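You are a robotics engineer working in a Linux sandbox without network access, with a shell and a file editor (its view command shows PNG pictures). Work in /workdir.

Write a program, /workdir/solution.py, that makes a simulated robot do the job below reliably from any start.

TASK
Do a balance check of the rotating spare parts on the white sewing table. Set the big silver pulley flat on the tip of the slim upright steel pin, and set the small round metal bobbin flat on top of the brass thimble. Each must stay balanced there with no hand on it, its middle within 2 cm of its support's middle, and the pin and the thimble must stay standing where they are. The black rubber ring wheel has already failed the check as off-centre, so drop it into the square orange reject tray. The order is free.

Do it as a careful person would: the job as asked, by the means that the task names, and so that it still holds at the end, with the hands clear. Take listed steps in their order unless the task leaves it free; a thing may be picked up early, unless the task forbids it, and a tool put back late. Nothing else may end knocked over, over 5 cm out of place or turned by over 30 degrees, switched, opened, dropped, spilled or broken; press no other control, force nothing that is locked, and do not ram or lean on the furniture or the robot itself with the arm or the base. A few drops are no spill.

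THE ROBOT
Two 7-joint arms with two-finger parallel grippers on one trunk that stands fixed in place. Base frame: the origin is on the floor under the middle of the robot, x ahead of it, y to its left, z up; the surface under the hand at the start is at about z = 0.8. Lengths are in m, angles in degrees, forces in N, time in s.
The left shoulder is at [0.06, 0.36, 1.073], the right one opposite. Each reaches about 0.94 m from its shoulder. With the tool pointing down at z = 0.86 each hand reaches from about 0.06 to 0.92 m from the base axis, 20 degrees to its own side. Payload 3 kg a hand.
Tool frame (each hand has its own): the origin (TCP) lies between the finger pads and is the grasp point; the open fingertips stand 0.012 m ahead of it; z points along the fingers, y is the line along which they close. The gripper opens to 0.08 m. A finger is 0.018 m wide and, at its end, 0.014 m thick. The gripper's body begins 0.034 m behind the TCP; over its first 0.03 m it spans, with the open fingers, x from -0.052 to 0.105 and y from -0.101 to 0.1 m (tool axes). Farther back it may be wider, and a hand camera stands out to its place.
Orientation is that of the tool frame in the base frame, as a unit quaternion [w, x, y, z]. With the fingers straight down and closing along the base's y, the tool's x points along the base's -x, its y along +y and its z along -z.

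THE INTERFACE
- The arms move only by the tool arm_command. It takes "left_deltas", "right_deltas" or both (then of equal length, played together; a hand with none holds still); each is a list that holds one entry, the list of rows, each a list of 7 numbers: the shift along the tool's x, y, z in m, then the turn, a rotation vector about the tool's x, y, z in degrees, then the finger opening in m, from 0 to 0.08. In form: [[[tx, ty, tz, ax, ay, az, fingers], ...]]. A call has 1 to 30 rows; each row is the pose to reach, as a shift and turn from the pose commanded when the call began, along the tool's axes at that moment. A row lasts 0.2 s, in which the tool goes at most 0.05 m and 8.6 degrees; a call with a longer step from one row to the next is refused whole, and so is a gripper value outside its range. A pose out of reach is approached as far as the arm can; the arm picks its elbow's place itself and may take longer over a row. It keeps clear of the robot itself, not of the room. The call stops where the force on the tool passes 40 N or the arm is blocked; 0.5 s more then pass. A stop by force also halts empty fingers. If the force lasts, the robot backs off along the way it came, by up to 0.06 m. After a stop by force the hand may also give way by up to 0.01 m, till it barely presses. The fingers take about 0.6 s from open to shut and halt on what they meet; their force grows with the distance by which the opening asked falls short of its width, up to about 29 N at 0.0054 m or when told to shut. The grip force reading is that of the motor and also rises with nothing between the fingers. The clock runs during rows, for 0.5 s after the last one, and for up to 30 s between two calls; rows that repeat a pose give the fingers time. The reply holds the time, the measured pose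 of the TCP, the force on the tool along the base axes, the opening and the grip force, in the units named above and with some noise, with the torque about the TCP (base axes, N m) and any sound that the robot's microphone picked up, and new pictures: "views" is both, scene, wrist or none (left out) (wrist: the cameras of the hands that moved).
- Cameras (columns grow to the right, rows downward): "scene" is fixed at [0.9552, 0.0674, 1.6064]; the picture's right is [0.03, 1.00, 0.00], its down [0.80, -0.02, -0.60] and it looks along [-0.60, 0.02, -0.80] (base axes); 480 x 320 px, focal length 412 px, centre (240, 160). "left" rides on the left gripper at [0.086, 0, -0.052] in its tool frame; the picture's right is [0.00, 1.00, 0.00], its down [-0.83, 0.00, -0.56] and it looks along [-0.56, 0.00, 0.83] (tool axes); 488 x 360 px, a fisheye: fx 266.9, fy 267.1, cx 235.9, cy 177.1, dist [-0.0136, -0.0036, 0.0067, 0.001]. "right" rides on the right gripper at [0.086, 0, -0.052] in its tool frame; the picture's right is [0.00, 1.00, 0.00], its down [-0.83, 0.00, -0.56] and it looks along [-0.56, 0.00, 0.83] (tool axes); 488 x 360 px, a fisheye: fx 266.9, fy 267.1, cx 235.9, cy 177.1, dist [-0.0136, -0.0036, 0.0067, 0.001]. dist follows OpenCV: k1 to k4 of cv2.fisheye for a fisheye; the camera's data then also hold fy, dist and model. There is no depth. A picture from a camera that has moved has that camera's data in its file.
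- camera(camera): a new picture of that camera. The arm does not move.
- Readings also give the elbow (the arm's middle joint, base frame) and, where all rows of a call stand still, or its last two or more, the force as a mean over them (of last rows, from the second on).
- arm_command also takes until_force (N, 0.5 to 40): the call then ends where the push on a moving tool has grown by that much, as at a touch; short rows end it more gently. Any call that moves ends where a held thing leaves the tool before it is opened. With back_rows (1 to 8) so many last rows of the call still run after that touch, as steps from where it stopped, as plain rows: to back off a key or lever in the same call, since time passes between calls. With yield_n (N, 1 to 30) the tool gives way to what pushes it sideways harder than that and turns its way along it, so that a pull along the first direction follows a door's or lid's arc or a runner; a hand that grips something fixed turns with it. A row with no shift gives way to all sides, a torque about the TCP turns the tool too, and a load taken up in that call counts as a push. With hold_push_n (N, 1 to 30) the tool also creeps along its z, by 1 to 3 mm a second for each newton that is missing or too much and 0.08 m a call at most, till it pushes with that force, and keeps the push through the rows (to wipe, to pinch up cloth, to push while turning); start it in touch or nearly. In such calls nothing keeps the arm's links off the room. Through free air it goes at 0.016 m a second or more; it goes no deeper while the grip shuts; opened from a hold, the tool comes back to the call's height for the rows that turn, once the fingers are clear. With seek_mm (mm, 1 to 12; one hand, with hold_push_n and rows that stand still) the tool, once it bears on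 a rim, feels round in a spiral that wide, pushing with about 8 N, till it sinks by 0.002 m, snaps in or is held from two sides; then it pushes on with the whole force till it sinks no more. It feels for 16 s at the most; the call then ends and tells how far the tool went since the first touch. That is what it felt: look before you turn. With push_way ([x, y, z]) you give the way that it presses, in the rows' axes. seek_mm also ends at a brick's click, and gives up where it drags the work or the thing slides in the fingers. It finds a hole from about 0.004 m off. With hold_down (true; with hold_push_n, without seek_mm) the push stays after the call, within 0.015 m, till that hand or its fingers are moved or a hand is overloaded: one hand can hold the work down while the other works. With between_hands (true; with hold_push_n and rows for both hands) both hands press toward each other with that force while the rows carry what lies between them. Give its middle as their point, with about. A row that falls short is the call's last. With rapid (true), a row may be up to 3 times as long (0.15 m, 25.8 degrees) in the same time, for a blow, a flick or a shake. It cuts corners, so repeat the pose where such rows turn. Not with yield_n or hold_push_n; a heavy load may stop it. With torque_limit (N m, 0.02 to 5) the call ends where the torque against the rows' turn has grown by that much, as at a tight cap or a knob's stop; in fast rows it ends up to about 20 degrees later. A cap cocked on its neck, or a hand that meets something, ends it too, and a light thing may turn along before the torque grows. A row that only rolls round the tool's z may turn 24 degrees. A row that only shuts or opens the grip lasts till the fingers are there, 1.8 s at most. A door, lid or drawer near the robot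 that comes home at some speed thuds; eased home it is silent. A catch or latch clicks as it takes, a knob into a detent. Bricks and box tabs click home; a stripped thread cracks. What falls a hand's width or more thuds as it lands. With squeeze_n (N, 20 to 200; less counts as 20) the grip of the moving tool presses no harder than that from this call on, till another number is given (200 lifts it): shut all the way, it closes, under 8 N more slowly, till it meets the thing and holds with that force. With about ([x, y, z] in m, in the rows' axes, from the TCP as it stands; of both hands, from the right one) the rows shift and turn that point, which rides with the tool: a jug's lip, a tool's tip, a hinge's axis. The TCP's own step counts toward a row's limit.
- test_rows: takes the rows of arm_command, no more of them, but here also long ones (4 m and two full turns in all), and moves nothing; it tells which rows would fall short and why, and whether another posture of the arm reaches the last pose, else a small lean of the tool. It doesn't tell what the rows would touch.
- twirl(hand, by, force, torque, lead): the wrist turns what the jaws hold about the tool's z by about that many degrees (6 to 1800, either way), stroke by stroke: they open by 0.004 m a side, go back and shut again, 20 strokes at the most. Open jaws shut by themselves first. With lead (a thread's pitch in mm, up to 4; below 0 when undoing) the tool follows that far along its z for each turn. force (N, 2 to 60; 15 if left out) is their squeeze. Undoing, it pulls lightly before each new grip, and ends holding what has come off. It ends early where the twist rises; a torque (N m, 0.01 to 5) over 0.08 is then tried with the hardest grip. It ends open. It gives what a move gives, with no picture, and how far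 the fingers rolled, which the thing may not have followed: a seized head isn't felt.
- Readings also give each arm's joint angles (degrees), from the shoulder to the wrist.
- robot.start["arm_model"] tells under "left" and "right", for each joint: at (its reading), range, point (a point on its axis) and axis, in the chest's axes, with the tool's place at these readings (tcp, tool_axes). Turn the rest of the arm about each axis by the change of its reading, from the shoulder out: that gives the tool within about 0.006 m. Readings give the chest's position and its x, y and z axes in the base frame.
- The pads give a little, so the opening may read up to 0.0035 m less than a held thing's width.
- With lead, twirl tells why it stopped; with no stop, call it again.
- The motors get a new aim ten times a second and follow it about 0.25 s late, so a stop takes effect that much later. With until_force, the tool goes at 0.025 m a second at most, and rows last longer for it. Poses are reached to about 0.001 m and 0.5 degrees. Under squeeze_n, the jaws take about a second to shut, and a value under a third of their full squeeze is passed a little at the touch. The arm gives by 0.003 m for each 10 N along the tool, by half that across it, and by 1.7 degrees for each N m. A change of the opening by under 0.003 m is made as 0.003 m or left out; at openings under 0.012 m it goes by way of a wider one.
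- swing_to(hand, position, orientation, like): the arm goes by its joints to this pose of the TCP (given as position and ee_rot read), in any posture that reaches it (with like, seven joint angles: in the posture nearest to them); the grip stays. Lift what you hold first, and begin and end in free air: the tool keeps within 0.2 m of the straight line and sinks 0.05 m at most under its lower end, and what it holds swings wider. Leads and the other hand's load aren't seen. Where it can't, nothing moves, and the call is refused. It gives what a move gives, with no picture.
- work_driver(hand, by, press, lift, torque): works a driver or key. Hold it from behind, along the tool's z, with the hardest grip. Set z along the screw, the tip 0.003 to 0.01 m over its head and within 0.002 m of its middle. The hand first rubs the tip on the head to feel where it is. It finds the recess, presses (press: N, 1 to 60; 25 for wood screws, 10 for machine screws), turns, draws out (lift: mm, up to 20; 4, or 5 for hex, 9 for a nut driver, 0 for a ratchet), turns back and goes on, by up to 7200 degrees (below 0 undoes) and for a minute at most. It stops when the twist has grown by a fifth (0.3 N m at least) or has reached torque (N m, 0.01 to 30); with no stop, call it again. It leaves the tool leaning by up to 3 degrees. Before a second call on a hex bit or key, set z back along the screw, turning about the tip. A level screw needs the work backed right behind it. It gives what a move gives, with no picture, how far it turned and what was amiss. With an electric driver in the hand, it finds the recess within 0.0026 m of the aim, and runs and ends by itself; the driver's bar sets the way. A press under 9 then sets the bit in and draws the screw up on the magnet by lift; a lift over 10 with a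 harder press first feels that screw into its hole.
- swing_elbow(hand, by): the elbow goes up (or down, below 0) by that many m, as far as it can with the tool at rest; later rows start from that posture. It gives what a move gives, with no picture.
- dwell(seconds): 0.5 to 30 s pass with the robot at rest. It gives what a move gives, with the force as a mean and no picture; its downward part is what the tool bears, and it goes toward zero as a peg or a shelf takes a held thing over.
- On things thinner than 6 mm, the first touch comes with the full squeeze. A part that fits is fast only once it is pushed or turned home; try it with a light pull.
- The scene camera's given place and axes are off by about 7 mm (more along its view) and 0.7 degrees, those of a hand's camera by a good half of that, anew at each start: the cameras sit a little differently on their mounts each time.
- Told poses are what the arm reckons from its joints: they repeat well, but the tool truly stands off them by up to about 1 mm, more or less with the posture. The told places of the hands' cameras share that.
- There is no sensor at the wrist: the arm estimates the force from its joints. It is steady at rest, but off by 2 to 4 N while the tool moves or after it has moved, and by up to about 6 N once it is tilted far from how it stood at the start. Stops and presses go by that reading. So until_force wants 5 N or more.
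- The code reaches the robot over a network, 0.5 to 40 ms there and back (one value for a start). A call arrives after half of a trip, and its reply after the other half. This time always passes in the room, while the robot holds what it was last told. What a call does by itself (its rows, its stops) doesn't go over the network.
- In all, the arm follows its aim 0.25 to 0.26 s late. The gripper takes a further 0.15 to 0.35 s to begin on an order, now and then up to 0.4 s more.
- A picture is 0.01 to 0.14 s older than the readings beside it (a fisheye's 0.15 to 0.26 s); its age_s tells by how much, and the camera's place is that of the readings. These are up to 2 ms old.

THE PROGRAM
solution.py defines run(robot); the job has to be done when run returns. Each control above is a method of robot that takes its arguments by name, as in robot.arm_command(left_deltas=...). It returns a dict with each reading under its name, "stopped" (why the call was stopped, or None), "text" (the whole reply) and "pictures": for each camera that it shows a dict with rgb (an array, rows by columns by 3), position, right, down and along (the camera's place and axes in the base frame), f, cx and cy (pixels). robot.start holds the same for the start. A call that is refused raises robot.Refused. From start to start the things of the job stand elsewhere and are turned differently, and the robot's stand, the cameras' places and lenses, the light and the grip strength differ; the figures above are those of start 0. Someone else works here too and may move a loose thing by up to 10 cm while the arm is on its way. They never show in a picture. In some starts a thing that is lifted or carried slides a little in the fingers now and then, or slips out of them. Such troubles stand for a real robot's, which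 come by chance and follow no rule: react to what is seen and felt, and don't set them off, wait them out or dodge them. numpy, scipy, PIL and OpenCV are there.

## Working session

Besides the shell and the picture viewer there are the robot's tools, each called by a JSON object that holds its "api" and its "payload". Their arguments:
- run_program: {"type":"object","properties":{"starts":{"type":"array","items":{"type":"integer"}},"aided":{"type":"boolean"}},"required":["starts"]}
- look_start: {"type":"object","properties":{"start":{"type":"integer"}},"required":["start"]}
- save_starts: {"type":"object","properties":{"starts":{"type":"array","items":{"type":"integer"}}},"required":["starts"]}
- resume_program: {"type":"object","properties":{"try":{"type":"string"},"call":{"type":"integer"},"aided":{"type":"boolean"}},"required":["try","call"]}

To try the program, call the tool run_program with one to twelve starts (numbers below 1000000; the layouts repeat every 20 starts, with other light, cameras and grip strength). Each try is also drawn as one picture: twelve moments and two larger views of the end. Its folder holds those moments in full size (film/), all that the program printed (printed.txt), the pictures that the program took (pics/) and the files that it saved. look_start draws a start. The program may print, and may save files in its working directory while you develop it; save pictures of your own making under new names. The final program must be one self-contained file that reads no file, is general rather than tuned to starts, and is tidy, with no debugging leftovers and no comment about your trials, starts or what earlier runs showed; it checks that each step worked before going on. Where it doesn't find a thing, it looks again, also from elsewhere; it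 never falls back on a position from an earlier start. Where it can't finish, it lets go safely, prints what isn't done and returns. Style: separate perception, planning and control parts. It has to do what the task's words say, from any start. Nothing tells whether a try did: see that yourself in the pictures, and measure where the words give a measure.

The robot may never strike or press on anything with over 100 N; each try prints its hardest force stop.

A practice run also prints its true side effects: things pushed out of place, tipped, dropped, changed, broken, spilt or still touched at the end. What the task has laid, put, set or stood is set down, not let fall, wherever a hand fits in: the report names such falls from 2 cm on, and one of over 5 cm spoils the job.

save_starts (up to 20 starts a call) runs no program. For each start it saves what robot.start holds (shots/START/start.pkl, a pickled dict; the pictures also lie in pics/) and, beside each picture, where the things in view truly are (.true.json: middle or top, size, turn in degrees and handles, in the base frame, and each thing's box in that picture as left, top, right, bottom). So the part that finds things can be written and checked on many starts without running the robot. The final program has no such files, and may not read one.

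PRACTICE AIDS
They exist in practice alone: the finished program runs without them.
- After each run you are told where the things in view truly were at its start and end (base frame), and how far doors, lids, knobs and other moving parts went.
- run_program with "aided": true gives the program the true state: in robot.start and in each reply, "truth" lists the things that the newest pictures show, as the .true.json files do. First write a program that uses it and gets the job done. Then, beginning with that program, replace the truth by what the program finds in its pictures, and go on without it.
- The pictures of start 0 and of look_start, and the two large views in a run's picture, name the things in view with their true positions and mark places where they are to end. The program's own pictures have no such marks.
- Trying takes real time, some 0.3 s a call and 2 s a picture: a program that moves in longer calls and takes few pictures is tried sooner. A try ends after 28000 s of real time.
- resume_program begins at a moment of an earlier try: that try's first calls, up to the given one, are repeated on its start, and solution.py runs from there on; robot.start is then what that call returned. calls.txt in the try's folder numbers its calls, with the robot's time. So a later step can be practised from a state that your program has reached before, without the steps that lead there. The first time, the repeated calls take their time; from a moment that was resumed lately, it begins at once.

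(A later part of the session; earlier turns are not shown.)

{"api": "run_program", "payload": {"starts": [213], "aided": true}}

```text
start 213: the program ran to its end; ended at 301 s after 150 calls; force stops 1, the hardest at 40 N; side effects: none; picture: runs/014_start213/film.png
truly, at the start (base frame, m): new small pulley middle [0.406, 0.328, 0.812], turned 128.0 degrees; press die middle [0.758, 0.356, 0.817], turned -170.0 degrees; full bobbin middle [0.534, 0.27, 0.804], turned 178.0 degrees; new thimble middle [0.541, -0.031, 0.81], turned 157.0 degrees; new winder tyre middle [0.392, 0.136, 0.803], turned 67.0 degrees; counting cup middle [0.808, 0.059, 0.817], turned -140.0 degrees; corner lockstitch machine tension knob middle [1.006, -0.038, 0.95], turned to 90.0 degrees (shut 0.0, open 180.0); corner lockstitch machine foot lifter middle [0.979, 0.075, 0.913], turned to 70.0 degrees (shut 0.0, open 70.0); corner lockstitch machine slide plate middle [0.93, 0.015, 0.817], slid to 0.0 (shut 0.0, open 0.045)
truly, at the end (base frame, m): new small pulley middle [0.758, 0.355, 0.846], turned 9.0 degrees; full bobbin middle [0.541, -0.031, 0.825], turned 151.0 degrees; new thimble middle [0.541, -0.031, 0.811], turned 157.0 degrees; new winder tyre middle [0.81, 0.059, 0.807], turned 80.0 degrees; counting cup middle [0.808, 0.059, 0.817], turned -140.0 degrees
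truly, parts that move: corner lockstitch machine tension knob turns from 0 (shut) to 180 (open) degrees: 90 at the start, 90 to 90 on the way, 90 at the end; corner lockstitch machine foot lifter turns from 0 (shut) to 70 (open) degrees: 70 at the start, 70 to 70 on the way, 70 at the end; corner lockstitch machine slide plate slides from 0 (shut) to 45 (open) mm: 0 at the start, 0 to 0 on the way, 0 at the end; corner lockstitch machine table drawer slides from 0 (shut) to 172 (open) mm: 0 at the start, 0 to 0 on the way, 0 at the end; corner lockstitch machine presser foot slides from 0 (shut) to 12 (open) mm: 12 at the start, 12 to 12 on the way, 12 at the end; corner lockstitch machine needle bar slides from 0 (shut) to 24 (open) mm: 0 at the start, 0 to 0 on the way, 0 at the end; corner lockstitch machine feed dog slides from -6 (shut) to 6 (open) mm: 0 at the start, 0 to 0 on the way, 0 at the end
pulley: stopped in row 8 (left hand): the held thing left the tool; trying again
```

```bash
cd /workdir && ls runs | tail -20 && grep -n -i -E "force|stop" runs/014_start213/log.txt | head -40
```

```text
011_start1005
011_start1012
011_start1013
011_start1016
011_start1018
011_start1019
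011_start102
011_start107
011_start109
011_start115
012_start200
012_start201
012_start204
012_start210
012_start214
012_start217
013_start205
013_start211
013_start220
014_start213
27:33.7 _send #18 left n17 ['until_force'] [393.1 132.8 813.4] o0.048 F[-2.2, 0.7, 1.0] j[ 20  10  12 155  -9  15   7]  
34:46.4 _send #24 left n26 ['until_force'] [390.1 139.6 813.4] o0.0293 F[-2.8, 0.5, 0.7] j[ 18  10  13 156  -8  14   6]  
49:70.4 _send #35 left n17 ['until_force'] [389.4 140.4 813.3] o0.0483 F[0.2, 2.2, 1.4] j[ 15  10  16 156 -11  14   8]  
70:97.2 _send #49 left n16 ['until_force'] [534.4 269.5 814.4] o0.0392 F[-1.2, -0.8, 2.0] j[  5  18   5 140  -4  21   3]  
73:99.2 _send #51 left n3 [] [534.3 269.5 814.5] o0.0192 F[-1.4, -2.0, 2.1] j[  5  18   5 140  -4  22   3] stopped in row 1 (left hand): the force on the tool passed its limit at 40 N (the readings 
76:109.4 _send #54 left n26 ['until_force'] [490.1 140.  814.4] o0.0192 F[-0.3, 1.5, 4.1] j[ 14  18  11 140  -9  22   7]  
93:137.6 _send #67 left n17 ['until_force'] [489.8 140.9 813.6] o0.0392 F[-2.1, 1.4, 2.4] j[ 19  18   7 140  -5  22   4]  
103:150.1 _send #74 left n4 ['until_force'] [539.4 -30.5 838.2] o0.0195 F[-3.0, 1.1, 1.9] j[ 28  31  11 112 -10  38   6]  
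104:153.2 _send #75 left n14 ['until_force'] [539.5 -30.3 834.4] o0.0195 F[-3.9, 1.3, 2.1] j[ 28  32  11 112 -10  37   6] stopped in row 13 (left hand): the force on the tool changed by as much as was asked; the  
109:156.9 _send #78 left n3 ['until_force'] [539.8 -30.5 837. ] o0.0195 F[-2.3, -0.1, -0.6] j[ 28  32  11 112 -10  38   6]  
111:160.5 _send #80 left n15 ['until_force'] [540.8 -31.2 834.3] o0.0195 F[-1.9, 1.2, 1.8] j[ 28  32  11 112 -10  37   6] stopped in row 10 (left hand): the force on the tool changed by as much as was asked; the  
125:178.1 _send #90 left n17 ['until_force'] [407.  328.1 813.9] o0.0774 F[-0.8, 0.9, 3.8] j[  7   4  -2 165  -1  11   1]  
131:191.2 _send #95 left n27 ['until_force'] [390.2 199.8 814. ] o0.0576 F[-1.0, 0.6, 0.9] j[ 18   6   7 162  -3  12   2]  
148:219.8 _send #108 left n17 ['until_force'] [389.7 200.3 813.2] o0.0776 F[-0.7, 1.5, 2.4] j[ 28   6  -2 161   1  13  -1]  
153:226.7 _send #112 left n19 [] [519.6 233.  858.8] o0.0477 F[-1.6, 0.1, 1.3] j[ 21  11  -5 142   2  28 -39] stopped in row 8 (left hand): the held thing left the tool; the commanded pose is now the  
154:226.7 PRINT pulley: stopped in row 8 (left hand): the held thing left the tool; trying again
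171:253.6 _send #125 left n17 ['until_force'] [462.7 218.4 813.3] o0.0778 F[-1.8, 0.7, 1.4] j[ 32  13 -11 151   8  17  -7]  
181:266.2 _send #132 left n4 ['until_force'] [757.3 356.  850.8] o0.0582 F[-1.1, 3.3, 2.5] j[   2   41   -2   91    2   48 -101]  
182:269.4 _send #133 left n15 ['until_force'] [757.9 356.  847.2] o0.0582 F[-0.7, 3.4, 2.9] j[   2   42   -2   91    2   47 -101] stopped in row 13 (left hand): the force on the tool changed by as much as was asked; the  
187:272.9 _send #136 left n3 ['until_force'] [758.2 354.7 850.3] o0.0582 F[-2.6, 0.8, -1.1] j[   2   42   -2   91    2   48 -101]  
188:275.5 _send #137 left n15 ['until_force'] [758.3 354.5 847.3] o0.0582 F[1.4, 1.1, 0.6] j[   2   42   -2   91    2   47 -101] stopped in row 10 (left hand): the force on the tool changed by as much as was asked; the  
```

```bash
cd /workdir && wc -l src/*.py && cat dev/build.sh && cat src/p5_control.py
```

```text
   37 src/p0_head.py
  278 src/p1_shapes.py
  131 src/p2_search.py
  159 src/p3_world.py
  206 src/p4_plan.py
  435 src/p5_control.py
 1246 total
#!/bin/bash
cd /workdir; cat src/p*.py > solution.py; [ "$1" = debug ] && cat dev/debug_tail.py >> solution.py; python3 -c "import solution"
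# ---------------------------------------------------------------------------
# Control: one arm
# ---------------------------------------------------------------------------

class Setback(Exception):
    """A step did not work; the job may be taken up again."""


class Shortfall(Setback):
    """A hand did not get to its pose."""


class NotFound(Exception):
    """A thing was not found although it was looked for from several places."""


class Arm:
    """Moves one hand in the base frame. Every move starts from the measured pose, so errors don't add up."""

    ROW_TIME = 0.2
    ROW_TURN = 7.5
    MOST_ROWS = 30
    MOST_TWIST = 25
    TOUCH_FORCE = 6

    def __init__(self, robot, side, mount):
        self.robot, self.side, self.mount = robot, side, mount
        self.asked_opening = FULL_OPENING
        self._read(robot.start)

    def _read(self, reply):
        w, x, y, z = reply[f"{self.side}_ee_rot"]
        self.axes = Rotation.from_quat([x, y, z, w]).as_matrix()
        self.tcp = np.array(reply[f"{self.side}_position"])
        self.opening = reply[f"{self.side}_opening"]
        self.is_twisted = abs(reply[f"{self.side}_joint angles"][2]) > self.MOST_TWIST

    def _call(self, control, **arguments):
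        try:
            reply = control(**arguments)
        except self.robot.Refused as refusal:
            raise Shortfall(f"a move was refused: {refusal}") from refusal
        self._read(reply)
        return reply

    def _send(self, steps, **options):
        rows = [[*map(float, step), float(self.asked_opening)] for step in steps]
        return self._call(self.robot.arm_command, **{f"{self.side}_deltas": [rows]}, **options)

    def _check_arrival(self, stopped, tcp, axes):
        if stopped:
            raise Setback(stopped.split(";")[0])
        if length(self.tcp - tcp) > 0.008 or Rotation.from_matrix(self.axes.T @ axes).magnitude() > 0.05:
            raise Shortfall(f"the {self.side} hand fell short of its pose")

    def _play(self, poses, **options):
        """Go through the poses, one a row. Returns why the arm stopped early, or None."""
        for first in range(0, len(poses), self.MOST_ROWS):
            steps = [[*(tcp - self.tcp) @ self.axes, *Rotation.from_matrix(self.axes.T @ axes).as_rotvec(degrees=True)]
                     for tcp, axes in poses[first:first + self.MOST_ROWS]]
            stopped = self._send(steps, **options)["stopped"]
            if stopped:
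                return stopped
        return None

    def follow(self, points, axes=None, speed=0.22):
        """Go through the points while turning to `axes`, starting and ending gently."""
        points = np.array([self.tcp, *points])
        axes = self.axes if axes is None else axes
        swing = Rotation.from_matrix(self.axes.T @ axes).as_rotvec()
        gone = np.append(0, np.cumsum(length(np.diff(points, axis=0)) + 1e-9))
        even_rows = max(gone[-1] / (speed * self.ROW_TIME), np.degrees(length(swing)) / self.ROW_TURN)
        pace = np.convolve(np.ones(int(np.ceil(even_rows))), np.ones(3))
        poses = [(np.array([np.interp(share * gone[-1], gone, column) for column in points.T]),
                  self.axes @ cv2.Rodrigues(share * swing)[0]) for share in np.cumsum(pace) / pace.sum()]
        self._check_arrival(self._play(poses), points[-1], axes)

    def swing(self, heading):
        """Go by the joints to a folded pose. That also undoes the twist which straight moves leave in the upper arm."""
        tcp, axes = folded_pose(self.side, heading)
        posture = [-heading if self.side == "left" else heading, -35, 0, 150, 0, 65, 0]
        reply = self._call(self.robot.swing_to, hand=self.side, position=tcp.tolist(), like=[*map(float, posture)],
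                           orientation=np.roll(Rotation.from_matrix(axes).as_quat(), 1).tolist())
        self._check_arrival(reply["stopped"], tcp, axes)

    def move(self, tcp, axes=None, speed=0.22):
        self.follow([tcp], axes, speed)

    def rise_to(self, z, speed=0.1):
        if self.tcp[2] < z - 0.001:
            self.move([*self.tcp[:2], z], speed=speed)

    def trim(self, tcp, axes, tolerance):
        """Take out what is left of the error across the table, at the present height."""
        for _ in range(3):
            if length((tcp - self.tcp)[:2]) > tolerance:
                self.move([*tcp[:2], self.tcp[2]], axes, speed=0.02)

    def feel(self, tcp, creep):
        """Go straight to `tcp`, the last `creep` of the way very slowly. Returns whether something held it up."""
        way = tcp - self.tcp
        brisk = max(length(way) - creep, 0)
        marks = np.append(np.arange(0, brisk, 0.004), np.arange(brisk, length(way), 0.0006))[1:]
        poses = [(self.tcp + way * mark / length(way), self.axes) for mark in marks] + [(tcp, self.axes)]
        return self._play(poses, until_force=self.TOUCH_FORCE) is not None or abs(self.tcp[2] - tcp[2]) > 0.0025

    def set_fingers(self, opening):
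        self.asked_opening = opening
        self._send(np.zeros((3, 6)))

    def open_to(self, opening):
        for _ in range(3):
            if self.asked_opening == opening and abs(self.opening - opening) < 0.003:
                return
            self.set_fingers(opening)
        raise Setback("the fingers did not open as asked")

    def look(self):
        """A view taken after a still row, since a picture is older than the readings beside it."""
        picture = self._send(np.zeros((1, 6)), views="wrist")["pictures"][self.side]
        return View(picture, self.mount, self.tcp, self.axes, self.opening)


# ---------------------------------------------------------------------------
# Control: the job
# ---------------------------------------------------------------------------

# The tallest stack comes last, so that the hand never has to work low beside it.
JOBS = {"ring": "tray", "bobbin": "thimble", "pulley": "pin"}
SQUEEZE = {"ring": 0.004, "bobbin": 0.008, "pulley": 0.009}
TRAVEL_Z = TABLE_Z + 0.1
SWING_Z = TABLE_Z + 0.2
CENTRING_TOLERANCES = (0.0007, 0.0008, 0.001, 0.0012, 0.0015, 0.0015)
MOST_TRIES = 8


class Worker:
    """Does the jobs with one arm at a time, checking each step and starting over after a setback."""

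    def __init__(self, robot):
        self.world = World()
        self.arms = {side: Arm(robot, side, self.world.mounts[side]) for side in SHOULDERS}
        self.arm = self.arms["left"]
        self.surveys = 0
        self.part = self.hold = self.lean = self.shunned = None

    # Getting about

    def travel(self, arm, tcp, axes):
        """Move an empty hand, over the tops of all things."""
        heading = bearing(arm.side, tcp)
        if arm.is_twisted or abs(heading - bearing(arm.side, arm.tcp)) > 40:
            self.swing(arm, heading)
        self.cross(arm, tcp, axes)

    def cross(self, arm, tcp, axes):
        if length((tcp - arm.tcp)[:2]) < 0.08 and min(tcp[2], arm.tcp[2]) > self.hover_z() - 0.005:
            arm.move(tcp, axes)
            return
        arm.rise_to(self.hover_z())
        arm.follow([[*point[:2], max(point[2], TRAVEL_Z)] for point in (arm.tcp, tcp)] + [tcp], axes)

    def swing(self, arm, heading):
        if arm.tcp[2] < SWING_Z or strain(arm.side, [arm.tcp]) > 0.15:
            with suppress(Shortfall):
                self.cross(arm, *folded_pose(arm.side, bearing(arm.side, arm.tcp)))
            arm.rise_to(SWING_Z)
        arm.swing(heading)

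    def hover_z(self):
        tops = [thing.top[2] for thing in self.world.things.values()]
        return max(tops + [TABLE_Z + TrayRim.height]) + FINGERTIP + 0.018

    def rest(self, arm):
        heading = REST_HEADINGS[arm.side]
        if length(arm.tcp - folded_pose(arm.side, heading)[0]) > 0.02:
            self.swing(arm, heading)

    def use(self, side):
        for arm in self.arms.values():
            if arm.side != side:
                self.rest(arm)
        self.arm = self.arms[side]

    def use_nearest(self, spot):
        if strain(self.arm.side, [spot]) > 0.22:
            self.use(min(SHOULDERS, key=lambda side: strain(side, [spot])))
        else:
            self.use(self.arm.side)

    # Looking

    def look_at(self, spot, twist, height, back, lean=0):
        arm = self.arm
        with suppress(Shortfall):
            self.travel(arm, *viewpoint(arm.side, spot, bearing(arm.side, spot) + twist, height, back, lean))
        return arm.look()

    def survey(self):
        views = []
        for side, pose in survey_poses(self.surveys):
            self.arms[side].asked_opening = FULL_OPENING
            with suppress(Shortfall):
                self.travel(self.arms[side], *pose)
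            views.append(self.arms[side].look())
        self.world.map_table(views, thorough=self.surveys > 0)
        self.surveys += 1

    def locate(self, name):
        """The thing, looked for first where it was last known and then all over the table."""
        world = self.world
        if name not in world.things and name in world.last_known and name != "tray":
            spot = world.last_known[name]
            self.use_nearest(spot)
            views = [self.look_at(spot, twist, 0.21, 0.07, lean=12) for twist in (-35, 35)]
            places = world.table.CELLS[world.table.top]
            world.find_part(name, views, places[length(places - spot) < 0.14])
        for _ in range(3):
            if name not in world.things:
                self.survey()
        if name not in world.things:
            raise NotFound(f"the {name} was not found upright and free on the table")
        return world.things[name]

    def confirm(self, name, view):
        if not self.world.sight(name, view):
            self.world.lose(name)
            raise Setback(f"the {name} is not where it was")
        return self.world.things[name]

    def examine(self, name):
        """Measure a target from close by. Views from far apart also pin down the camera's mount."""
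        spot = self.world.things[name].foot
        if name == "tray":
            self.confirm(name, self.look_at(spot, 0, 0.19, 0.08))
            return
        height = self.hover_z() - TABLE_Z - CAMERA_IN_TOOL[2]
        sightings = [self.world.sight(name, self.look_at(spot, twist, height, 0.055)) for twist in (-55, 55)]
        if not all(sightings):
            self.confirm(name, self.look_at(spot, 0, height, 0.045))

    def inspect(self, name):
        """Whether the part is where the job wants it, judged from up to three sides."""
        target = self.locate(JOBS[name])
        self.use_nearest(target.foot)
        height, back = (0.19, 0.07) if target.name == "tray" else (0.155, 0.07)
        return any(self.world.shows_done(name, target.name, self.look_at(target.foot, twist, height, back))
                   for twist in (0, 45, -45))

    # Handling

    def holding(self):
        arm = self.arm
        return (self.part is not None and arm.opening > arm.asked_opening + 0.001
                and -0.0045 < arm.opening - 2 * SHAPES[self.part].radius < 0.003)

    def check_grip(self):
        if not self.holding():
            raise Setback(f"the {self.part} is not in the fingers")

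    def pick(self, name, lean):
        arm, world = self.arm, self.world
        planner = Planner(world, name)
        tcp, axes = planner.table_pose(arm.side, world.things[name].foot, lean)
        self.travel(arm, np.array([*tcp[:2], self.hover_z()]), axes)
        arm.open_to(approach_opening(SHAPES[name]))
        offset = tcp - world.things[name].foot
        tcp = self.confirm(name, arm.look()).foot + offset
        arm.trim(tcp, axes, 0.002)
        if arm.feel(tcp, creep=0.002) and arm.tcp[2] > tcp[2] + 0.002:
            world.lose(name)
            raise Shortfall(f"the fingers did not get down to the {name}")
        foot = self.confirm(name, arm.look()).foot
        arm.trim(foot + offset, axes, 0.0015)
        self.part, self.lean, self.hold = name, lean, Hold((foot - arm.tcp) @ arm.axes * [1, 0, 1], arm.axes.T)
        world.lose(name)
        arm.set_fingers(2 * SHAPES[name].radius - SQUEEZE[name])
        self.check_grip()

    def carry(self, tcp, axes):
        arm = self.arm
        arm.rise_to(tcp[2], speed=0.06)
        self.check_grip()
        arm.follow(Planner(self.world, self.part).route(arm.side, arm.tcp, tcp, self.lean), axes, speed=0.11)
        self.check_grip()

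    def release(self):
        """Open the fingers, and withdraw straight up from whatever was between them."""
        arm, name = self.arm, self.part
        self.world.lose(name, near=arm.tcp)
        arm.open_to(approach_opening(SHAPES[name]))
        self.part = None
        arm.rise_to(TRAVEL_Z, speed=0.06)

    def set_down(self, near, sides):
        """Put the held part down on a bare place of the table."""
        arm = self.arm
        planner = Planner(self.world, self.part)
        tcp, axes = planner.table_pose(arm.side, planner.free_spot(near, sides), self.lean)
        self.carry(tcp + CARRY_HEIGHT * UP, axes)
        arm.feel(tcp, creep=0.01)
        self.release()

    def drop_in_tray(self):
        arm, tray = self.arm, self.world.things["tray"]
        axes = tool_axes(bearing(arm.side, tray.foot), least_lean(arm.side, [tray.top], TRAY_LEANS) or 0)
        over = above(tray.foot, CARRY_HEIGHT + FINGERTIP + TIP_GAP)
        self.carry(over, axes)
        tray = self.confirm("tray", arm.look())
        self.check_grip()
        arm.move(tray.top + (FINGERTIP + 0.008) * UP, speed=0.03)
        self.release()

    def measure_hold(self, view):
        self.check_grip()
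        hold = fit_held(view, SHAPES[self.part], self.hold)
        if hold.score < LEAST_SCORE[self.part]:
            raise Setback(f"the {self.part} does not sit well in the fingers")
        self.hold = hold

    def balance_on(self, name):
        """Lower the held part till it touches its support, and let go once it is seen level and centred."""
        arm, shape = self.arm, SHAPES[self.part]
        self.carry(*Planner(self.world, self.part).waiting_pose(arm.side, self.world.things[name], self.lean))
        view = arm.look()
        top = self.confirm(name, view).top
        self.measure_hold(view)
        tcp, axes = placing_pose(arm.axes, self.hold, top)
        passing_z = tcp[2] + PASSING_GAP
        arm.follow([[*arm.tcp[:2], passing_z], [*tcp[:2], passing_z]], axes, speed=0.08)
        for tolerance in CENTRING_TOLERANCES:
            tcp, axes = placing_pose(arm.axes, self.hold, top)
            touched = arm.feel(tcp + 0.003 * UP, creep=0.001)
            if not touched:
                arm.trim(tcp, axes, 0.0005)
                touched = arm.feel(np.array([*arm.tcp[:2], tcp[2] - 0.006]), creep=0.012)
            view = arm.look()
            self.measure_hold(view)
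            if touched and abs((arm.tcp + arm.axes @ self.hold.foot - top)[2]) < 0.0025:
                self.hold = fit_resting(view, shape, self.hold, top[2])
                off_centre = length(arm.tcp + arm.axes @ self.hold.foot - top)
                if off_centre < tolerance and abs(swing_to_level(arm.axes, self.hold)) < 3:
                    self.release()
                    return
            arm.move(arm.tcp + 0.004 * UP, placing_pose(arm.axes, self.hold, top)[1], speed=0.02)
        raise Setback(f"the {self.part} could not be centred on the {name}")

    # The jobs

    def transfer(self, name):
        """One try at getting a part to its target. Returns whether it was let go there."""
        target, part = self.locate(JOBS[name]), self.locate(name)
        choice = choose_arm(part, target, self.shunned)
        if choice is None:
            raise NotFound(f"the {name} lies out of reach")
        side, lean, direct = choice
        self.use(side)
        if not direct:
            self.pick(name, lean)
            self.set_down(part.foot, SHOULDERS)
            return False
        self.examine(target.name)
        self.pick(name, lean)
        if target.name == "tray":
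            self.drop_in_tray()
        else:
            self.balance_on(target.name)
        return True

    def free_hand(self):
        """After a setback: put back what is still held, and bring the hand clear."""
        if self.holding():
            try:
                self.set_down(self.world.last_known[self.part], [self.arm.side])
            except Setback:
                if self.holding():
                    self.arm.feel(above(self.arm.tcp, FINGERTIP), creep=0.01)
        if self.part:
            self.release()
        self.arm.rise_to(TRAVEL_Z, speed=0.06)

    def may_be_at_target(self, name):
        world, target = self.world, self.world.things.get(JOBS[name])
        return (name not in world.things and name in world.last_known and target is not None
                and length(world.last_known[name] - target.foot) < target.shape.radius + 0.03)

    def complete(self, name):
        """Try till the part is seen at its target. After an arm has fallen short, the other one is preferred."""
        self.shunned = None
        for _ in range(MOST_TRIES):
            try:
                self.free_hand()
                if self.may_be_at_target(name) and self.inspect(name):
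                    return True
                self.transfer(name)
            except Setback as setback:
                print(f"{name}: {setback}; trying again")
                if isinstance(setback, Shortfall):
                    self.shunned = self.arm.side
            except NotFound as reason:
                print(f"{name}: {reason}")
                break
        return False

    def still_done(self, name):
        try:
            self.free_hand()
            if self.inspect(name):
                return True
        except (Setback, NotFound) as reason:
            print(f"{name}: {reason}")
        self.world.lose(name)
        return False

    def withdraw(self):
        for step in (self.free_hand, *(lambda arm=arm: self.rest(arm) for arm in self.arms.values())):
            try:
                step()
            except Setback as setback:
                print(f"while withdrawing: {setback}")


def run(robot):
    worker = Worker(robot)
    done = set()
    try:
        for _ in range(2):
            done |= {name for name in JOBS if name not in done and worker.complete(name)}
            done = {name for name in JOBS if name in done and worker.still_done(name)}
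            if len(done) == len(JOBS):
                break
    finally:
        worker.withdraw()
    for name, target in JOBS.items():
        print(f"{'done' if name in done else 'NOT done'}: {name} {'in' if target == 'tray' else 'on'} the {target}")
```

```bash
cd /workdir && sed -n 55,82p runs/014_start213/log.txt | cut -c1-330; ls runs/014_start213 runs/014_start213/pics | head -80; sed -n 48,56p runs/014_start213/calls.txt | cut -c1-300
```

```text
80.7 _send #40 left n1 ['views'] [807.1  59.1 858.6] o0.0291 F[-2.2, 0.7, -1.1] j[17 60  9 59 -9 54  3]  
80.7 fit_tray [808.   60.3 800. ] 0.62
80.7 sight tray True score 0.62 at [808.   60.3 800. ] res [ 0. -0.] n0 mount [ 1.4  0.1 -2.9 -4.4  2.8 -0.8]
82.2 _send #41 left n3 [] [808.   60.1 855. ] o0.0291 F[-0.8, 2.8, 1.1] j[17 60  9 59 -9 54  3]  
83.8 _send #42 left n3 [] [808.1  60.1 855. ] o0.0482 F[-0.7, 2.8, 1.1] j[17 60  9 59 -9 54  3]  
85.5 _send #43 left n6 [] [808.1  60.6 899.9] o0.0482 F[-1.0, -0.3, -2.1] j[17 56  9 59 -9 57  3]  
86.8 _send #44 left n4 [] [789.2  67.5 938.6] o0.0482 F[-0.9, 0.0, 0.9] j[17 56  9 52 -8 73  3]  
87.6 _send #45 left n1 ['views'] [789.   67.3 938.2] o0.0482 F[-1.1, -0.5, 0.5] j[17 56  9 52 -8 73  3]  
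87.6 fit_tray [806.8  59.3 800. ] 0.76
87.6 sight tray True score 0.76 at [806.8  59.3 800. ] res [0. 0.] n0 mount [ 1.4  0.1 -2.9 -4.4  2.8 -0.8]
87.6 shows_done ring True score 0.09 off [4.7 6.1 0. ]
91.0 _send #46 left n11 [] [533.6 269.1 863.7] o0.0482 F[-0.6, 0.4, 1.5] j[  4  10   7 141  -2  28   2]  
92.5 _send #47 left n3 [] [533.8 269.  863.2] o0.0392 F[-0.3, -0.3, 2.3] j[  4  11   7 141  -2  28   2]  
93.3 _send #48 left n1 ['views'] [533.8 269.  863.2] o0.0392 F[-0.3, -0.3, 2.3] j[  4  11   6 141  -2  28   2]  
93.3 sight bobbin True score 0.88 at [534.3 269.7 800. ] res [0.  0.2] n3 mount [ 1.2  0.2 -3.1 -4.6  3.9 -1.5]
97.2 _send #49 left n16 ['until_force'] [534.4 269.5 814.4] o0.0392 F[-1.2, -0.8, 2.0] j[  5  18   5 140  -4  21   3]  
98.0 _send #50 left n1 ['views'] [534.4 269.5 814.5] o0.0392 F[-1.1, -0.9, 2.0] j[  5  18   5 140  -4  21   3]  
98.0 sight bobbin True score 0.68 at [534.3 269.8 800. ] res [0.1 0.1] n4 mount [ 1.2  0.1 -3.1 -4.6  4.2 -1.5]
99.2 _send #51 left n3 [] [534.3 269.5 814.5] o0.0192 F[-1.4, -2.0, 2.1] j[  5  18   5 140  -4  22   3] stopped in row 1 (left hand): the force on the tool passed its limit at 40 N (the readings 
101.2 _send #52 left n6 [] [534.6 269.4 860.1] o0.0192 F[0.1, 0.3, -1.3] j[  4  11   6 141  -2  28   2]  
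103.7 _send #53 left n9 [] [489.8 139.9 859.3] o0.0192 F[-1.3, 1.6, -0.3] j[ 13  12  14 141  -6  28   4]  
109.4 _send #54 left n26 ['until_force'] [490.1 140.  814.4] o0.0192 F[-0.3, 1.5, 4.1] j[ 14  18  11 140  -9  22   7]  
111.0 _send #55 left n3 [] [490.2 140.1 813.5] o0.0392 F[-0.2, 0.6, 1.7] j[ 14  19  11 140 -10  22   7]  
113.5 _send #56 left n10 [] [490.4 140.  899.7] o0.0392 F[-1.5, 2.4, -1.6] j[ 12   6  15 141  -2  34   2]  
115.4 _send #57 left n7 [] [491.  136.9 941.5] o0.0392 F[-0.6, 0.8, -0.4] j[ 13   5  17 131 -10  55 -26]  
116.2 _send #58 left n1 ['views'] [491.2 136.9 941.4] o0.0392 F[-0.8, 1.0, -0.1] j[ 13   5  17 131 -10  55 -26]  
119.2 _send #59 left n12 [] [493.7 140.3 941.2] o0.0392 F[-0.6, -0.5, 0.5] j[ 12   5  13 131   7  54  28]  
120.0 _send #60 left n1 ['views'] [493.7 140.3 941.1] o0.0392 F[-0.6, -0.6, 0.5] j[ 12   5  13 131   7  54  28]  
runs/014_start213:
calls.txt
film
film.png
log.txt
pics
printed.txt
solution.py
views.pkl

runs/014_start213/pics:
000_left.json
000_left.png
000_right.json
000_right.png
000_scene.json
000_scene.png
002_right.json
002_right.png
005_left.json
005_left.png
007_right.json
007_right.png
010_left.json
010_left.png
012_right.json
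012_right.png
015_left.json
015_left.png
022_left.json
022_left.png
024_left.json
024_left.png
037_left.json
037_left.png
039_left.json
039_left.png
042_left.json
042_left.png
044_left.json
044_left.png
047_left.json
047_left.png
053_left.json
053_left.png
059_left.json
059_left.png
063_left.json
063_left.png
066_left.json
066_left.png
077_left.json
077_left.png
079_left.json
079_left.png
082_left.json
082_left.png
084_left.json
084_left.png
087_left.json
087_left.png
089_left.json
089_left.png
094_left.json
094_left.png
099_left.json
099_left.png
105_left.json
105_left.png
110_left.json
110_left.png
113_left.json
113_left.png
117_left.json
117_left.png
127_left.json
127_left.png
129_left.json
129_left.png
132_left.json
48 93.3 s arm_command
49 97.2 s arm_command
50 98.0 s arm_command
51 99.2 s arm_command
52 101.2 s arm_command
53 103.7 s arm_command
54 109.4 s arm_command
55 111.0 s arm_command
56 113.5 s arm_command
```

```bash
cd /workdir && cat src/p0_head.py src/p4_plan.py; cat dev/debug_tail.py; tail -40 solution.py
```

```text
"""Balance check of spare parts on a sewing table.

The rubber ring goes into the reject tray, the bobbin onto the thimble and the
pulley onto the pin. Things are found by fitting their outlines to the edges in
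the hand cameras' pictures; the same sightings calibrate the cameras' mounts.
Lengths are in metres and angles in degrees unless a name says otherwise.
"""
from contextlib import suppress
from dataclasses import dataclass, field
from itertools import product

import cv2
import numpy as np
from scipy import ndimage
from scipy.optimize import least_squares, minimize
from scipy.spatial.transform import Rotation

TABLE_Z = 0.8
UP = np.array([0.0, 0.0, 1.0])
SHOULDERS = {"left": np.array([0.06, 0.36, 1.073]), "right": np.array([0.06, -0.36, 1.073])}
FINGERTIP = 0.012
FULL_OPENING = 0.08


def turn(axis, degrees):
    return Rotation.from_euler(axis, degrees, degrees=True).as_matrix()


def above(xy, height=0.0):
    """The point at that height over the table."""
    return np.array([xy[0], xy[1], TABLE_Z + height])


def length(vectors):
    return np.linalg.norm(vectors, axis=-1)


# ---------------------------------------------------------------------------
# Planning
# ---------------------------------------------------------------------------

TIP_GAP = 0.0015
CARRY_HEIGHT = 0.046
PASSING_GAP = 0.011
WRIST_REACH = (0.235, 0.706)
OTHER_SHOULDER_GAP = 0.23
CAMERA_IN_TOOL = np.array([0.086, 0.0, -0.052])
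LEANS = (0, -8, 8, -15, 15, 22)
TRAY_LEANS = (*LEANS, -22)
REST_HEADINGS = {"left": 56, "right": -18}


def tool_axes(yaw, lean=0):
    """Fingers down, with the camera facing along `yaw`. A lean below zero points them that way too."""
    return turn("z", yaw) @ np.diag([-1.0, 1.0, -1.0]) @ turn("y", lean)


def bearing(side, point):
    way = point - SHOULDERS[side]
    return np.degrees(np.arctan2(way[1], way[0]))


def wrist_distance(side, tcp, axes):
    """How far the wrist is from the shoulder at a tool pose."""
    flange = tcp - 0.207 * axes[:, 2] - SHOULDERS[side]
    along = flange @ axes[:, 2]
    return np.hypot(along, length(flange - along * axes[:, 2]) - 0.088)


def reaches(side, tcp, axes):
    return (WRIST_REACH[0] < wrist_distance(side, tcp, axes) < WRIST_REACH[1]
            and length(tcp[:2] - SHOULDERS[side][:2] * [1, -1]) > OTHER_SHOULDER_GAP)


def least_lean(side, points, leans):
    """The first of the leans with which the arm's fingertips reach all the points, or None."""
    for lean in leans:
        if all(reaches(side, point + FINGERTIP * UP, tool_axes(bearing(side, point), lean)) for point in points):
            return lean
    return None


def strain(side, points):
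    """How far the most awkward of the points is from the middle of the arm's range."""
    return max(abs(length((point - SHOULDERS[side])[:2]) - 0.5) for point in points)


def choose_arm(part, target, shunned):
    """The side and lean that pick the part up, and whether that arm gets it to the target too; or None."""
    options = []
    for side in SHOULDERS:
        pick_lean = least_lean(side, [part.foot], LEANS)
        if pick_lean is None:
            continue
        if target.name == "tray":
            lean = None if least_lean(side, [target.top], TRAY_LEANS) is None else pick_lean
        else:
            lean = least_lean(side, [part.foot, target.top], LEANS)
        direct, lean = (False, pick_lean) if lean is None else (True, lean)
        drawbacks = (not direct, side == shunned, abs(lean), strain(side, [part.foot, target.foot]))
        options.append((drawbacks, (side, lean, direct)))
    return min(options)[1] if options else None


def viewpoint(side, spot, yaw, height, back, lean=0):
    """A tool pose with the camera `height` over the table and `back` short of `spot`, kept within reach."""
    axes = tool_axes(yaw, lean)
    tcp = above(spot, height) - back * turn("z", yaw)[:, 0] - axes @ CAMERA_IN_TOOL
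    outward = turn("z", bearing(side, tcp))[:, 0]
    for _ in range(3):
        distance = wrist_distance(side, tcp, axes)
        tcp = tcp + outward * (np.clip(distance, WRIST_REACH[0], WRIST_REACH[1] - 0.005) - distance)
    return tcp, axes


def survey_poses(round_number):
    """Sides and tool poses from which the cameras cover the table; each round uses other ones."""
    shift, twist, height = [(0.0, 0, 0.25), (-0.07, 25, 0.22), (0.0, -20, 0.28)][round_number % 3]
    for x, yaw, lean in ((0.62, 15, 5), (0.46, -10, 15), (0.30, 15, 15)):
        for side, y, sign in (("right", -0.09, 1), ("left", 0.24, -1)):
            yield side, viewpoint(side, (max(x + shift, 0.3), y), sign * yaw + twist, height, 0.0, lean)


def folded_pose(side, heading):
    """The tool pose, drawn in and high over the table, at which an arm turns about its shoulder."""
    return SHOULDERS[side] + 0.36 * turn("z", heading)[:, 0], tool_axes(heading)


def yaw_choices(side, point, lean):
    """Tool axes for working at a point, each with a small cost for how far the wrist is turned."""
    return [(tool_axes(bearing(side, point) + twist, lean), 0.2 * (twist / 100) ** 2) for twist in range(-100, 101, 10)]


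def approach_opening(shape):
    return min(FULL_OPENING, 2 * shape.radius + 0.018)


def swing_to_level(axes, hold):
    """The turn about the tool's y that would bring the held part level."""
    has, wants = hold.axes[:, 2], UP @ axes
    return np.degrees(np.arctan2(np.cross(has, wants)[1], has @ wants))


def placing_pose(axes, hold, top):
    """The tool pose, close to `axes`, that has the held part level with its foot at `top`."""
    swing = swing_to_level(axes, hold)
    if abs(swing) > 1.5:
        axes = axes @ turn("y", swing)
    return top - axes @ hold.foot, axes


class Planner:
    """Chooses hand poses and routes that keep clear of all that is on the table, but the part in hand."""

    CLUTTER_HEIGHT = 0.02

    def __init__(self, world, name):
        self.table, self.shape = world.table, SHAPES[name]
        posts = [(x, y, 0.001, TABLE_Z + self.CLUTTER_HEIGHT) for x, y, _ in world.clutter]
        self.owners = ["clutter"] * len(posts)
        for thing in world.things.values():
            if thing.name == "tray":
                spots = thing.foot + lattice(0.02, (-0.03, 0.03), (-0.03, 0.03), (0, 0)).reshape(-1, 3) @ thing.axes.T
                posts += [(x, y, 0.012, thing.top[2]) for x, y, _ in spots]
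            elif thing.name != name:
                posts.append((*thing.foot[:2], thing.shape.radius, thing.top[2]))
            self.owners += [thing.name] * (len(posts) - len(self.owners))
        self.posts = np.array(posts).reshape(-1, 4)

    def room(self, points, ignore=None):
        """Each point's distance from the nearest obstacle."""
        posts = self.posts[[owner != ignore for owner in self.owners]]
        sideways = np.maximum(length(points[..., None, :2] - posts[:, :2]) - posts[:, 2], 0)
        over = np.maximum(points[..., None, 2] - posts[:, 3], 0)
        return np.hypot(sideways, over).min(axis=-1, initial=1.0)

    def hazard(self, points):
        """How bad it would be if the part fell at each point: near or on a thing, or near the table's edge."""
        floor = points * [1, 1, 0] + TABLE_Z * UP
        crowding = np.maximum(1 - (self.room(floor) - self.shape.radius) / 0.04, 0)
        brink = np.maximum(1.5 - self.table.distance_to_edge(points) / 0.04, 0)
        return crowding ** 2 + brink ** 2

    def _pose_cost(self, tcp, axes, watched, ignore=None):
        """Grows as the open hand, or the camera's line of sight to `watched`, comes near an obstacle."""
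        half = approach_opening(self.shape) / 2
        finger = [(0.0, 0.012), (0.014, 0.012), (0.017, -0.003), (0.022, -0.013), (0.027, -0.022)]
        hand = [(x, sign * (half + y), z) for x in (-0.01, 0, 0.01) for sign in (-1, 1) for y, z in finger]
        hand = np.vstack([hand, lattice(0.02, (-0.052, 0.105), (-0.1, 0.1), (-0.034, -0.034)).reshape(-1, 3)])
        sight_line = np.linspace(tcp + axes @ CAMERA_IN_TOOL, watched, 20)
        tight = np.maximum(1 - self.room(tcp + hand @ axes.T, ignore) / 0.012, 0) ** 2
        hidden = max(1 - self.room(sight_line, ignore).min() / 0.015, 0)
        return 10 * tight.max() + 2 * tight.sum() + hidden

    def table_pose(self, side, foot, lean):
        """The tool pose that has the fingers round the part lying at `foot`; a little off its middle if cramped."""
        tilt = np.radians(abs(lean))
        rise = TIP_GAP + FINGERTIP * np.cos(tilt) + 0.009 * np.sin(tilt)
        options = []
        for (axes, cost), shift in product(yaw_choices(side, foot, lean), (0.0, -0.003, 0.003)):
            tcp = above(foot + axes @ [shift, 0, self.shape.height / 2 - rise], rise)
            cost += 1000 * abs(shift) + self._pose_cost(tcp, axes, foot)
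            options.append(((not reaches(side, tcp, axes), cost), tcp, axes))
        return min(options, key=lambda option: option[0])[1:]

    def waiting_pose(self, side, support, lean):
        """The tool pose that holds the part beside its support, with the support in front of the camera."""
        placing = support.top + (FINGERTIP + TIP_GAP) * UP
        over = above(support.foot, CARRY_HEIGHT + FINGERTIP + TIP_GAP)
        options = []
        for axes, cost in yaw_choices(side, support.foot, lean):
            tcp = over + np.cross(axes[:, 1], UP) * (self.shape.radius + 0.027)
            cost += self._pose_cost(placing, axes, support.top, support.name) + self.hazard(tcp)
            options.append(((not (reaches(side, tcp, axes) and reaches(side, placing, axes)), cost), tcp, axes))
        return min(options, key=lambda option: option[0])[1:]

    def route(self, side, start, end, lean):
        """Two waypoints and the end of a short way over bare table."""
        step = 0.01
        grid = lattice(step, (0.2, 0.9), (-0.35, 0.45), (end[2], end[2]))[:, :, 0]
        hazards = np.array([self.hazard(row) for row in grid])

        def cost(here, there):
            points = here + np.linspace(0, 1, 40).reshape(-1, *[1] * max(here.ndim, there.ndim)) * (there - here)
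            index = np.moveaxis((points[..., :2] - grid[0, 0, :2]) / step, -1, 0)
            risk = ndimage.map_coordinates(hazards, index, order=1, mode="nearest").mean(axis=0)
            return length(there - here) * (1 + 6 * risk)

        corners = grid[::3, ::3].reshape(-1, 3)
        corners = corners[length(corners - start) + length(corners - end) < length(end - start) + 0.25]
        within = [reaches(side, corner, tool_axes(bearing(side, corner), lean)) for corner in corners]
        corners = np.vstack([(start + end) / 2, corners[within]])
        total = cost(start, corners)[:, None] + cost(corners[:, None], corners[None]) + cost(corners, end)
        first, second = np.unravel_index(np.argmin(total), total.shape)
        return [corners[first], corners[second], end]

    def free_spot(self, near, sides):
        """A bare place on the table, close to `near`, that the arms on those sides all reach."""
        spots = lattice(0.02, (0.25, 0.75), (-0.3, 0.4), (TABLE_Z, TABLE_Z)).reshape(-1, 3)
        spots = np.array([spot for spot in spots if all(strain(side, [spot]) < 0.16 for side in sides)])
        return spots[np.argmin(self.hazard(spots) + length(spots - above(near)))]




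# ---- development wrapper ----
_run = run
def run(robot):
    import pickle, time, traceback
    log = open('log.txt', 'w'); rec = []; state = {'clock': 0}
    np.set_printoptions(linewidth=200, suppress=True)
    def L(*a): print('%.1f' % state['clock'], *a, file=log, flush=True)
    mm = lambda v: (np.array(v) * 1000).round(1)
    def wrap(owner, name, show):
        f = owner[name] if isinstance(owner, dict) else getattr(owner, name)
        def g(*a, **k):
            r = f(*a, **k); s = show(r, *a, **k)
            if s: L(s) if name == '_call' else L(name, s)
            return r
        owner.__setitem__(name, g) if isinstance(owner, dict) else setattr(owner, name, g)
    def sent(r, arm, control, **k):
        state['clock'] = r['clock']; state['n'] = state.get('n', 0) + 1; s = arm.side
        if r.get('pictures'): rec.append((state['n'], s, r, arm.mount.copy()))
        extra = [l for l in r['text'].splitlines() if 'reach' in l or 'sound' in l or 'heard' in l]
        steps = k.pop(s + '_deltas', [[]])[0]
        return f"_send #{state['n']} {s} n{len(steps)} {list(k) if steps else 'SWING'} {mm(arm.tcp)} o{arm.opening} F{r[s + '_contact_force']} j{np.round(r[s + '_joint angles']).astype(int)} {(r['stopped'] or '')[:90]} {extra or ''}"
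    G = globals()
    wrap(Arm, '_call', sent)
    wrap(G, 'search', lambda r, n, *a, **k: f"{n} " + ' '.join('%.2f%s' % (s, mm(p[:2]).round()) for s, p in r[:3]))
    wrap(G, 'fit_tray', lambda r, *a: '%s %.2f' % (mm(r[0]), r[2]))
    for n in ('fit_held', 'fit_resting'):
        wrap(G, n, lambda r, v, *a: 'foot %s world %s swing %.1f score %.2f' % (mm(r.foot), mm(v.tcp + v.axes @ r.foot), swing_to_level(v.axes, r), r.score))
    def sighted(r, w, n, v):
        t = w.things[n]; f, s = fit_upright(v, t.shape, t.foot, 0.01, t.axes)
        return f"{n} {r} score {s:.2f} at {mm(t.foot)} res {mm(f - t.foot)[:2]} n{len(t.sightings)} mount {mm(v.mount)}"
    wrap(World, 'sight', sighted)
    def shown(r, w, n, t, v):
        f, s = fit_upright(v, SHAPES[n], w.things[t].top, 0.005)
        return f"{n} {r} score {s:.2f} off {mm(f - w.things[t].top)}"
    wrap(World, 'shows_done', shown)
    G['print'] = lambda *a, **k: __import__('builtins').print(*a, **k) if k else (L('PRINT', *a), __import__('builtins').print(*[str(x)[:100] for x in a]) if not str(a[0]).startswith('done') else None)
    t0 = time.process_time()
    try:
        _run(robot)
    except Exception:
        L(traceback.format_exc()); raise
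    finally:
        L('cpu', time.process_time() - t0); pickle.dump(rec, open('views.pkl', 'wb'))
    def sighted(r, w, n, v):
        t = w.things[n]; f, s = fit_upright(v, t.shape, t.foot, 0.01, t.axes)
        return f"{n} {r} score {s:.2f} at {mm(t.foot)} res {mm(f - t.foot)[:2]} n{len(t.sightings)} mount {mm(v.mount)}"
    wrap(World, 'sight', sighted)
    def shown(r, w, n, t, v):
        f, s = fit_upright(v, SHAPES[n], w.things[t].top, 0.005)
        return f"{n} {r} score {s:.2f} off {mm(f - w.things[t].top)}"
    wrap(World, 'shows_done', shown)
    G['print'] = lambda *a, **k: __import__('builtins').print(*a, **k) if k else (L('PRINT', *a), __import__('builtins').print(*[str(x)[:100] for x in a]) if not str(a[0]).startswith('done') else None)
    t0 = time.process_time()
    try:
        _run(robot)
    except Exception:
        L(traceback.format_exc()); raise
    finally:
        L('cpu', time.process_time() - t0); pickle.dump(rec, open('views.pkl', 'wb'))

_run2 = run
def run(robot):
    G = globals(); lp = np.array(robot.start['left_position'])
    mode = int(np.argmin(length(np.array([[.47, .28, 1.14], [.58, .27, 1.11], [.56, .32, 1.08]]) - lp)))
    mode = 1
    prod, ch = product, choose_arm
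    if mode != 1: G['product'] = lambda a, b: prod(a, [0.003 if mode else -0.003])
    seen = set()
    def choose(part, target, shunned):
        if mode == 0:
            s, lean, d = ch(part, target, 'right'); return s, (15 if part.name == 'pulley' else lean), d
        s, lean, d = ch(part, target, shunned)
        if mode == 1 and part.name not in seen: seen.add(part.name); d = False
        return s, lean, d
    G['choose_arm'] = choose
    pick = Worker.pick
    def p(self, name, lean):
        pick(self, name, lean)
        if mode == 2 and name not in seen:
            seen.add(name); t = self.world.things[JOBS[name]]
            self.world.things[t.name] = Thing(t.name, t.foot + [-0.04, 0.03, 0], t.axes)
    Worker.pick = p
    _run2(robot)
```

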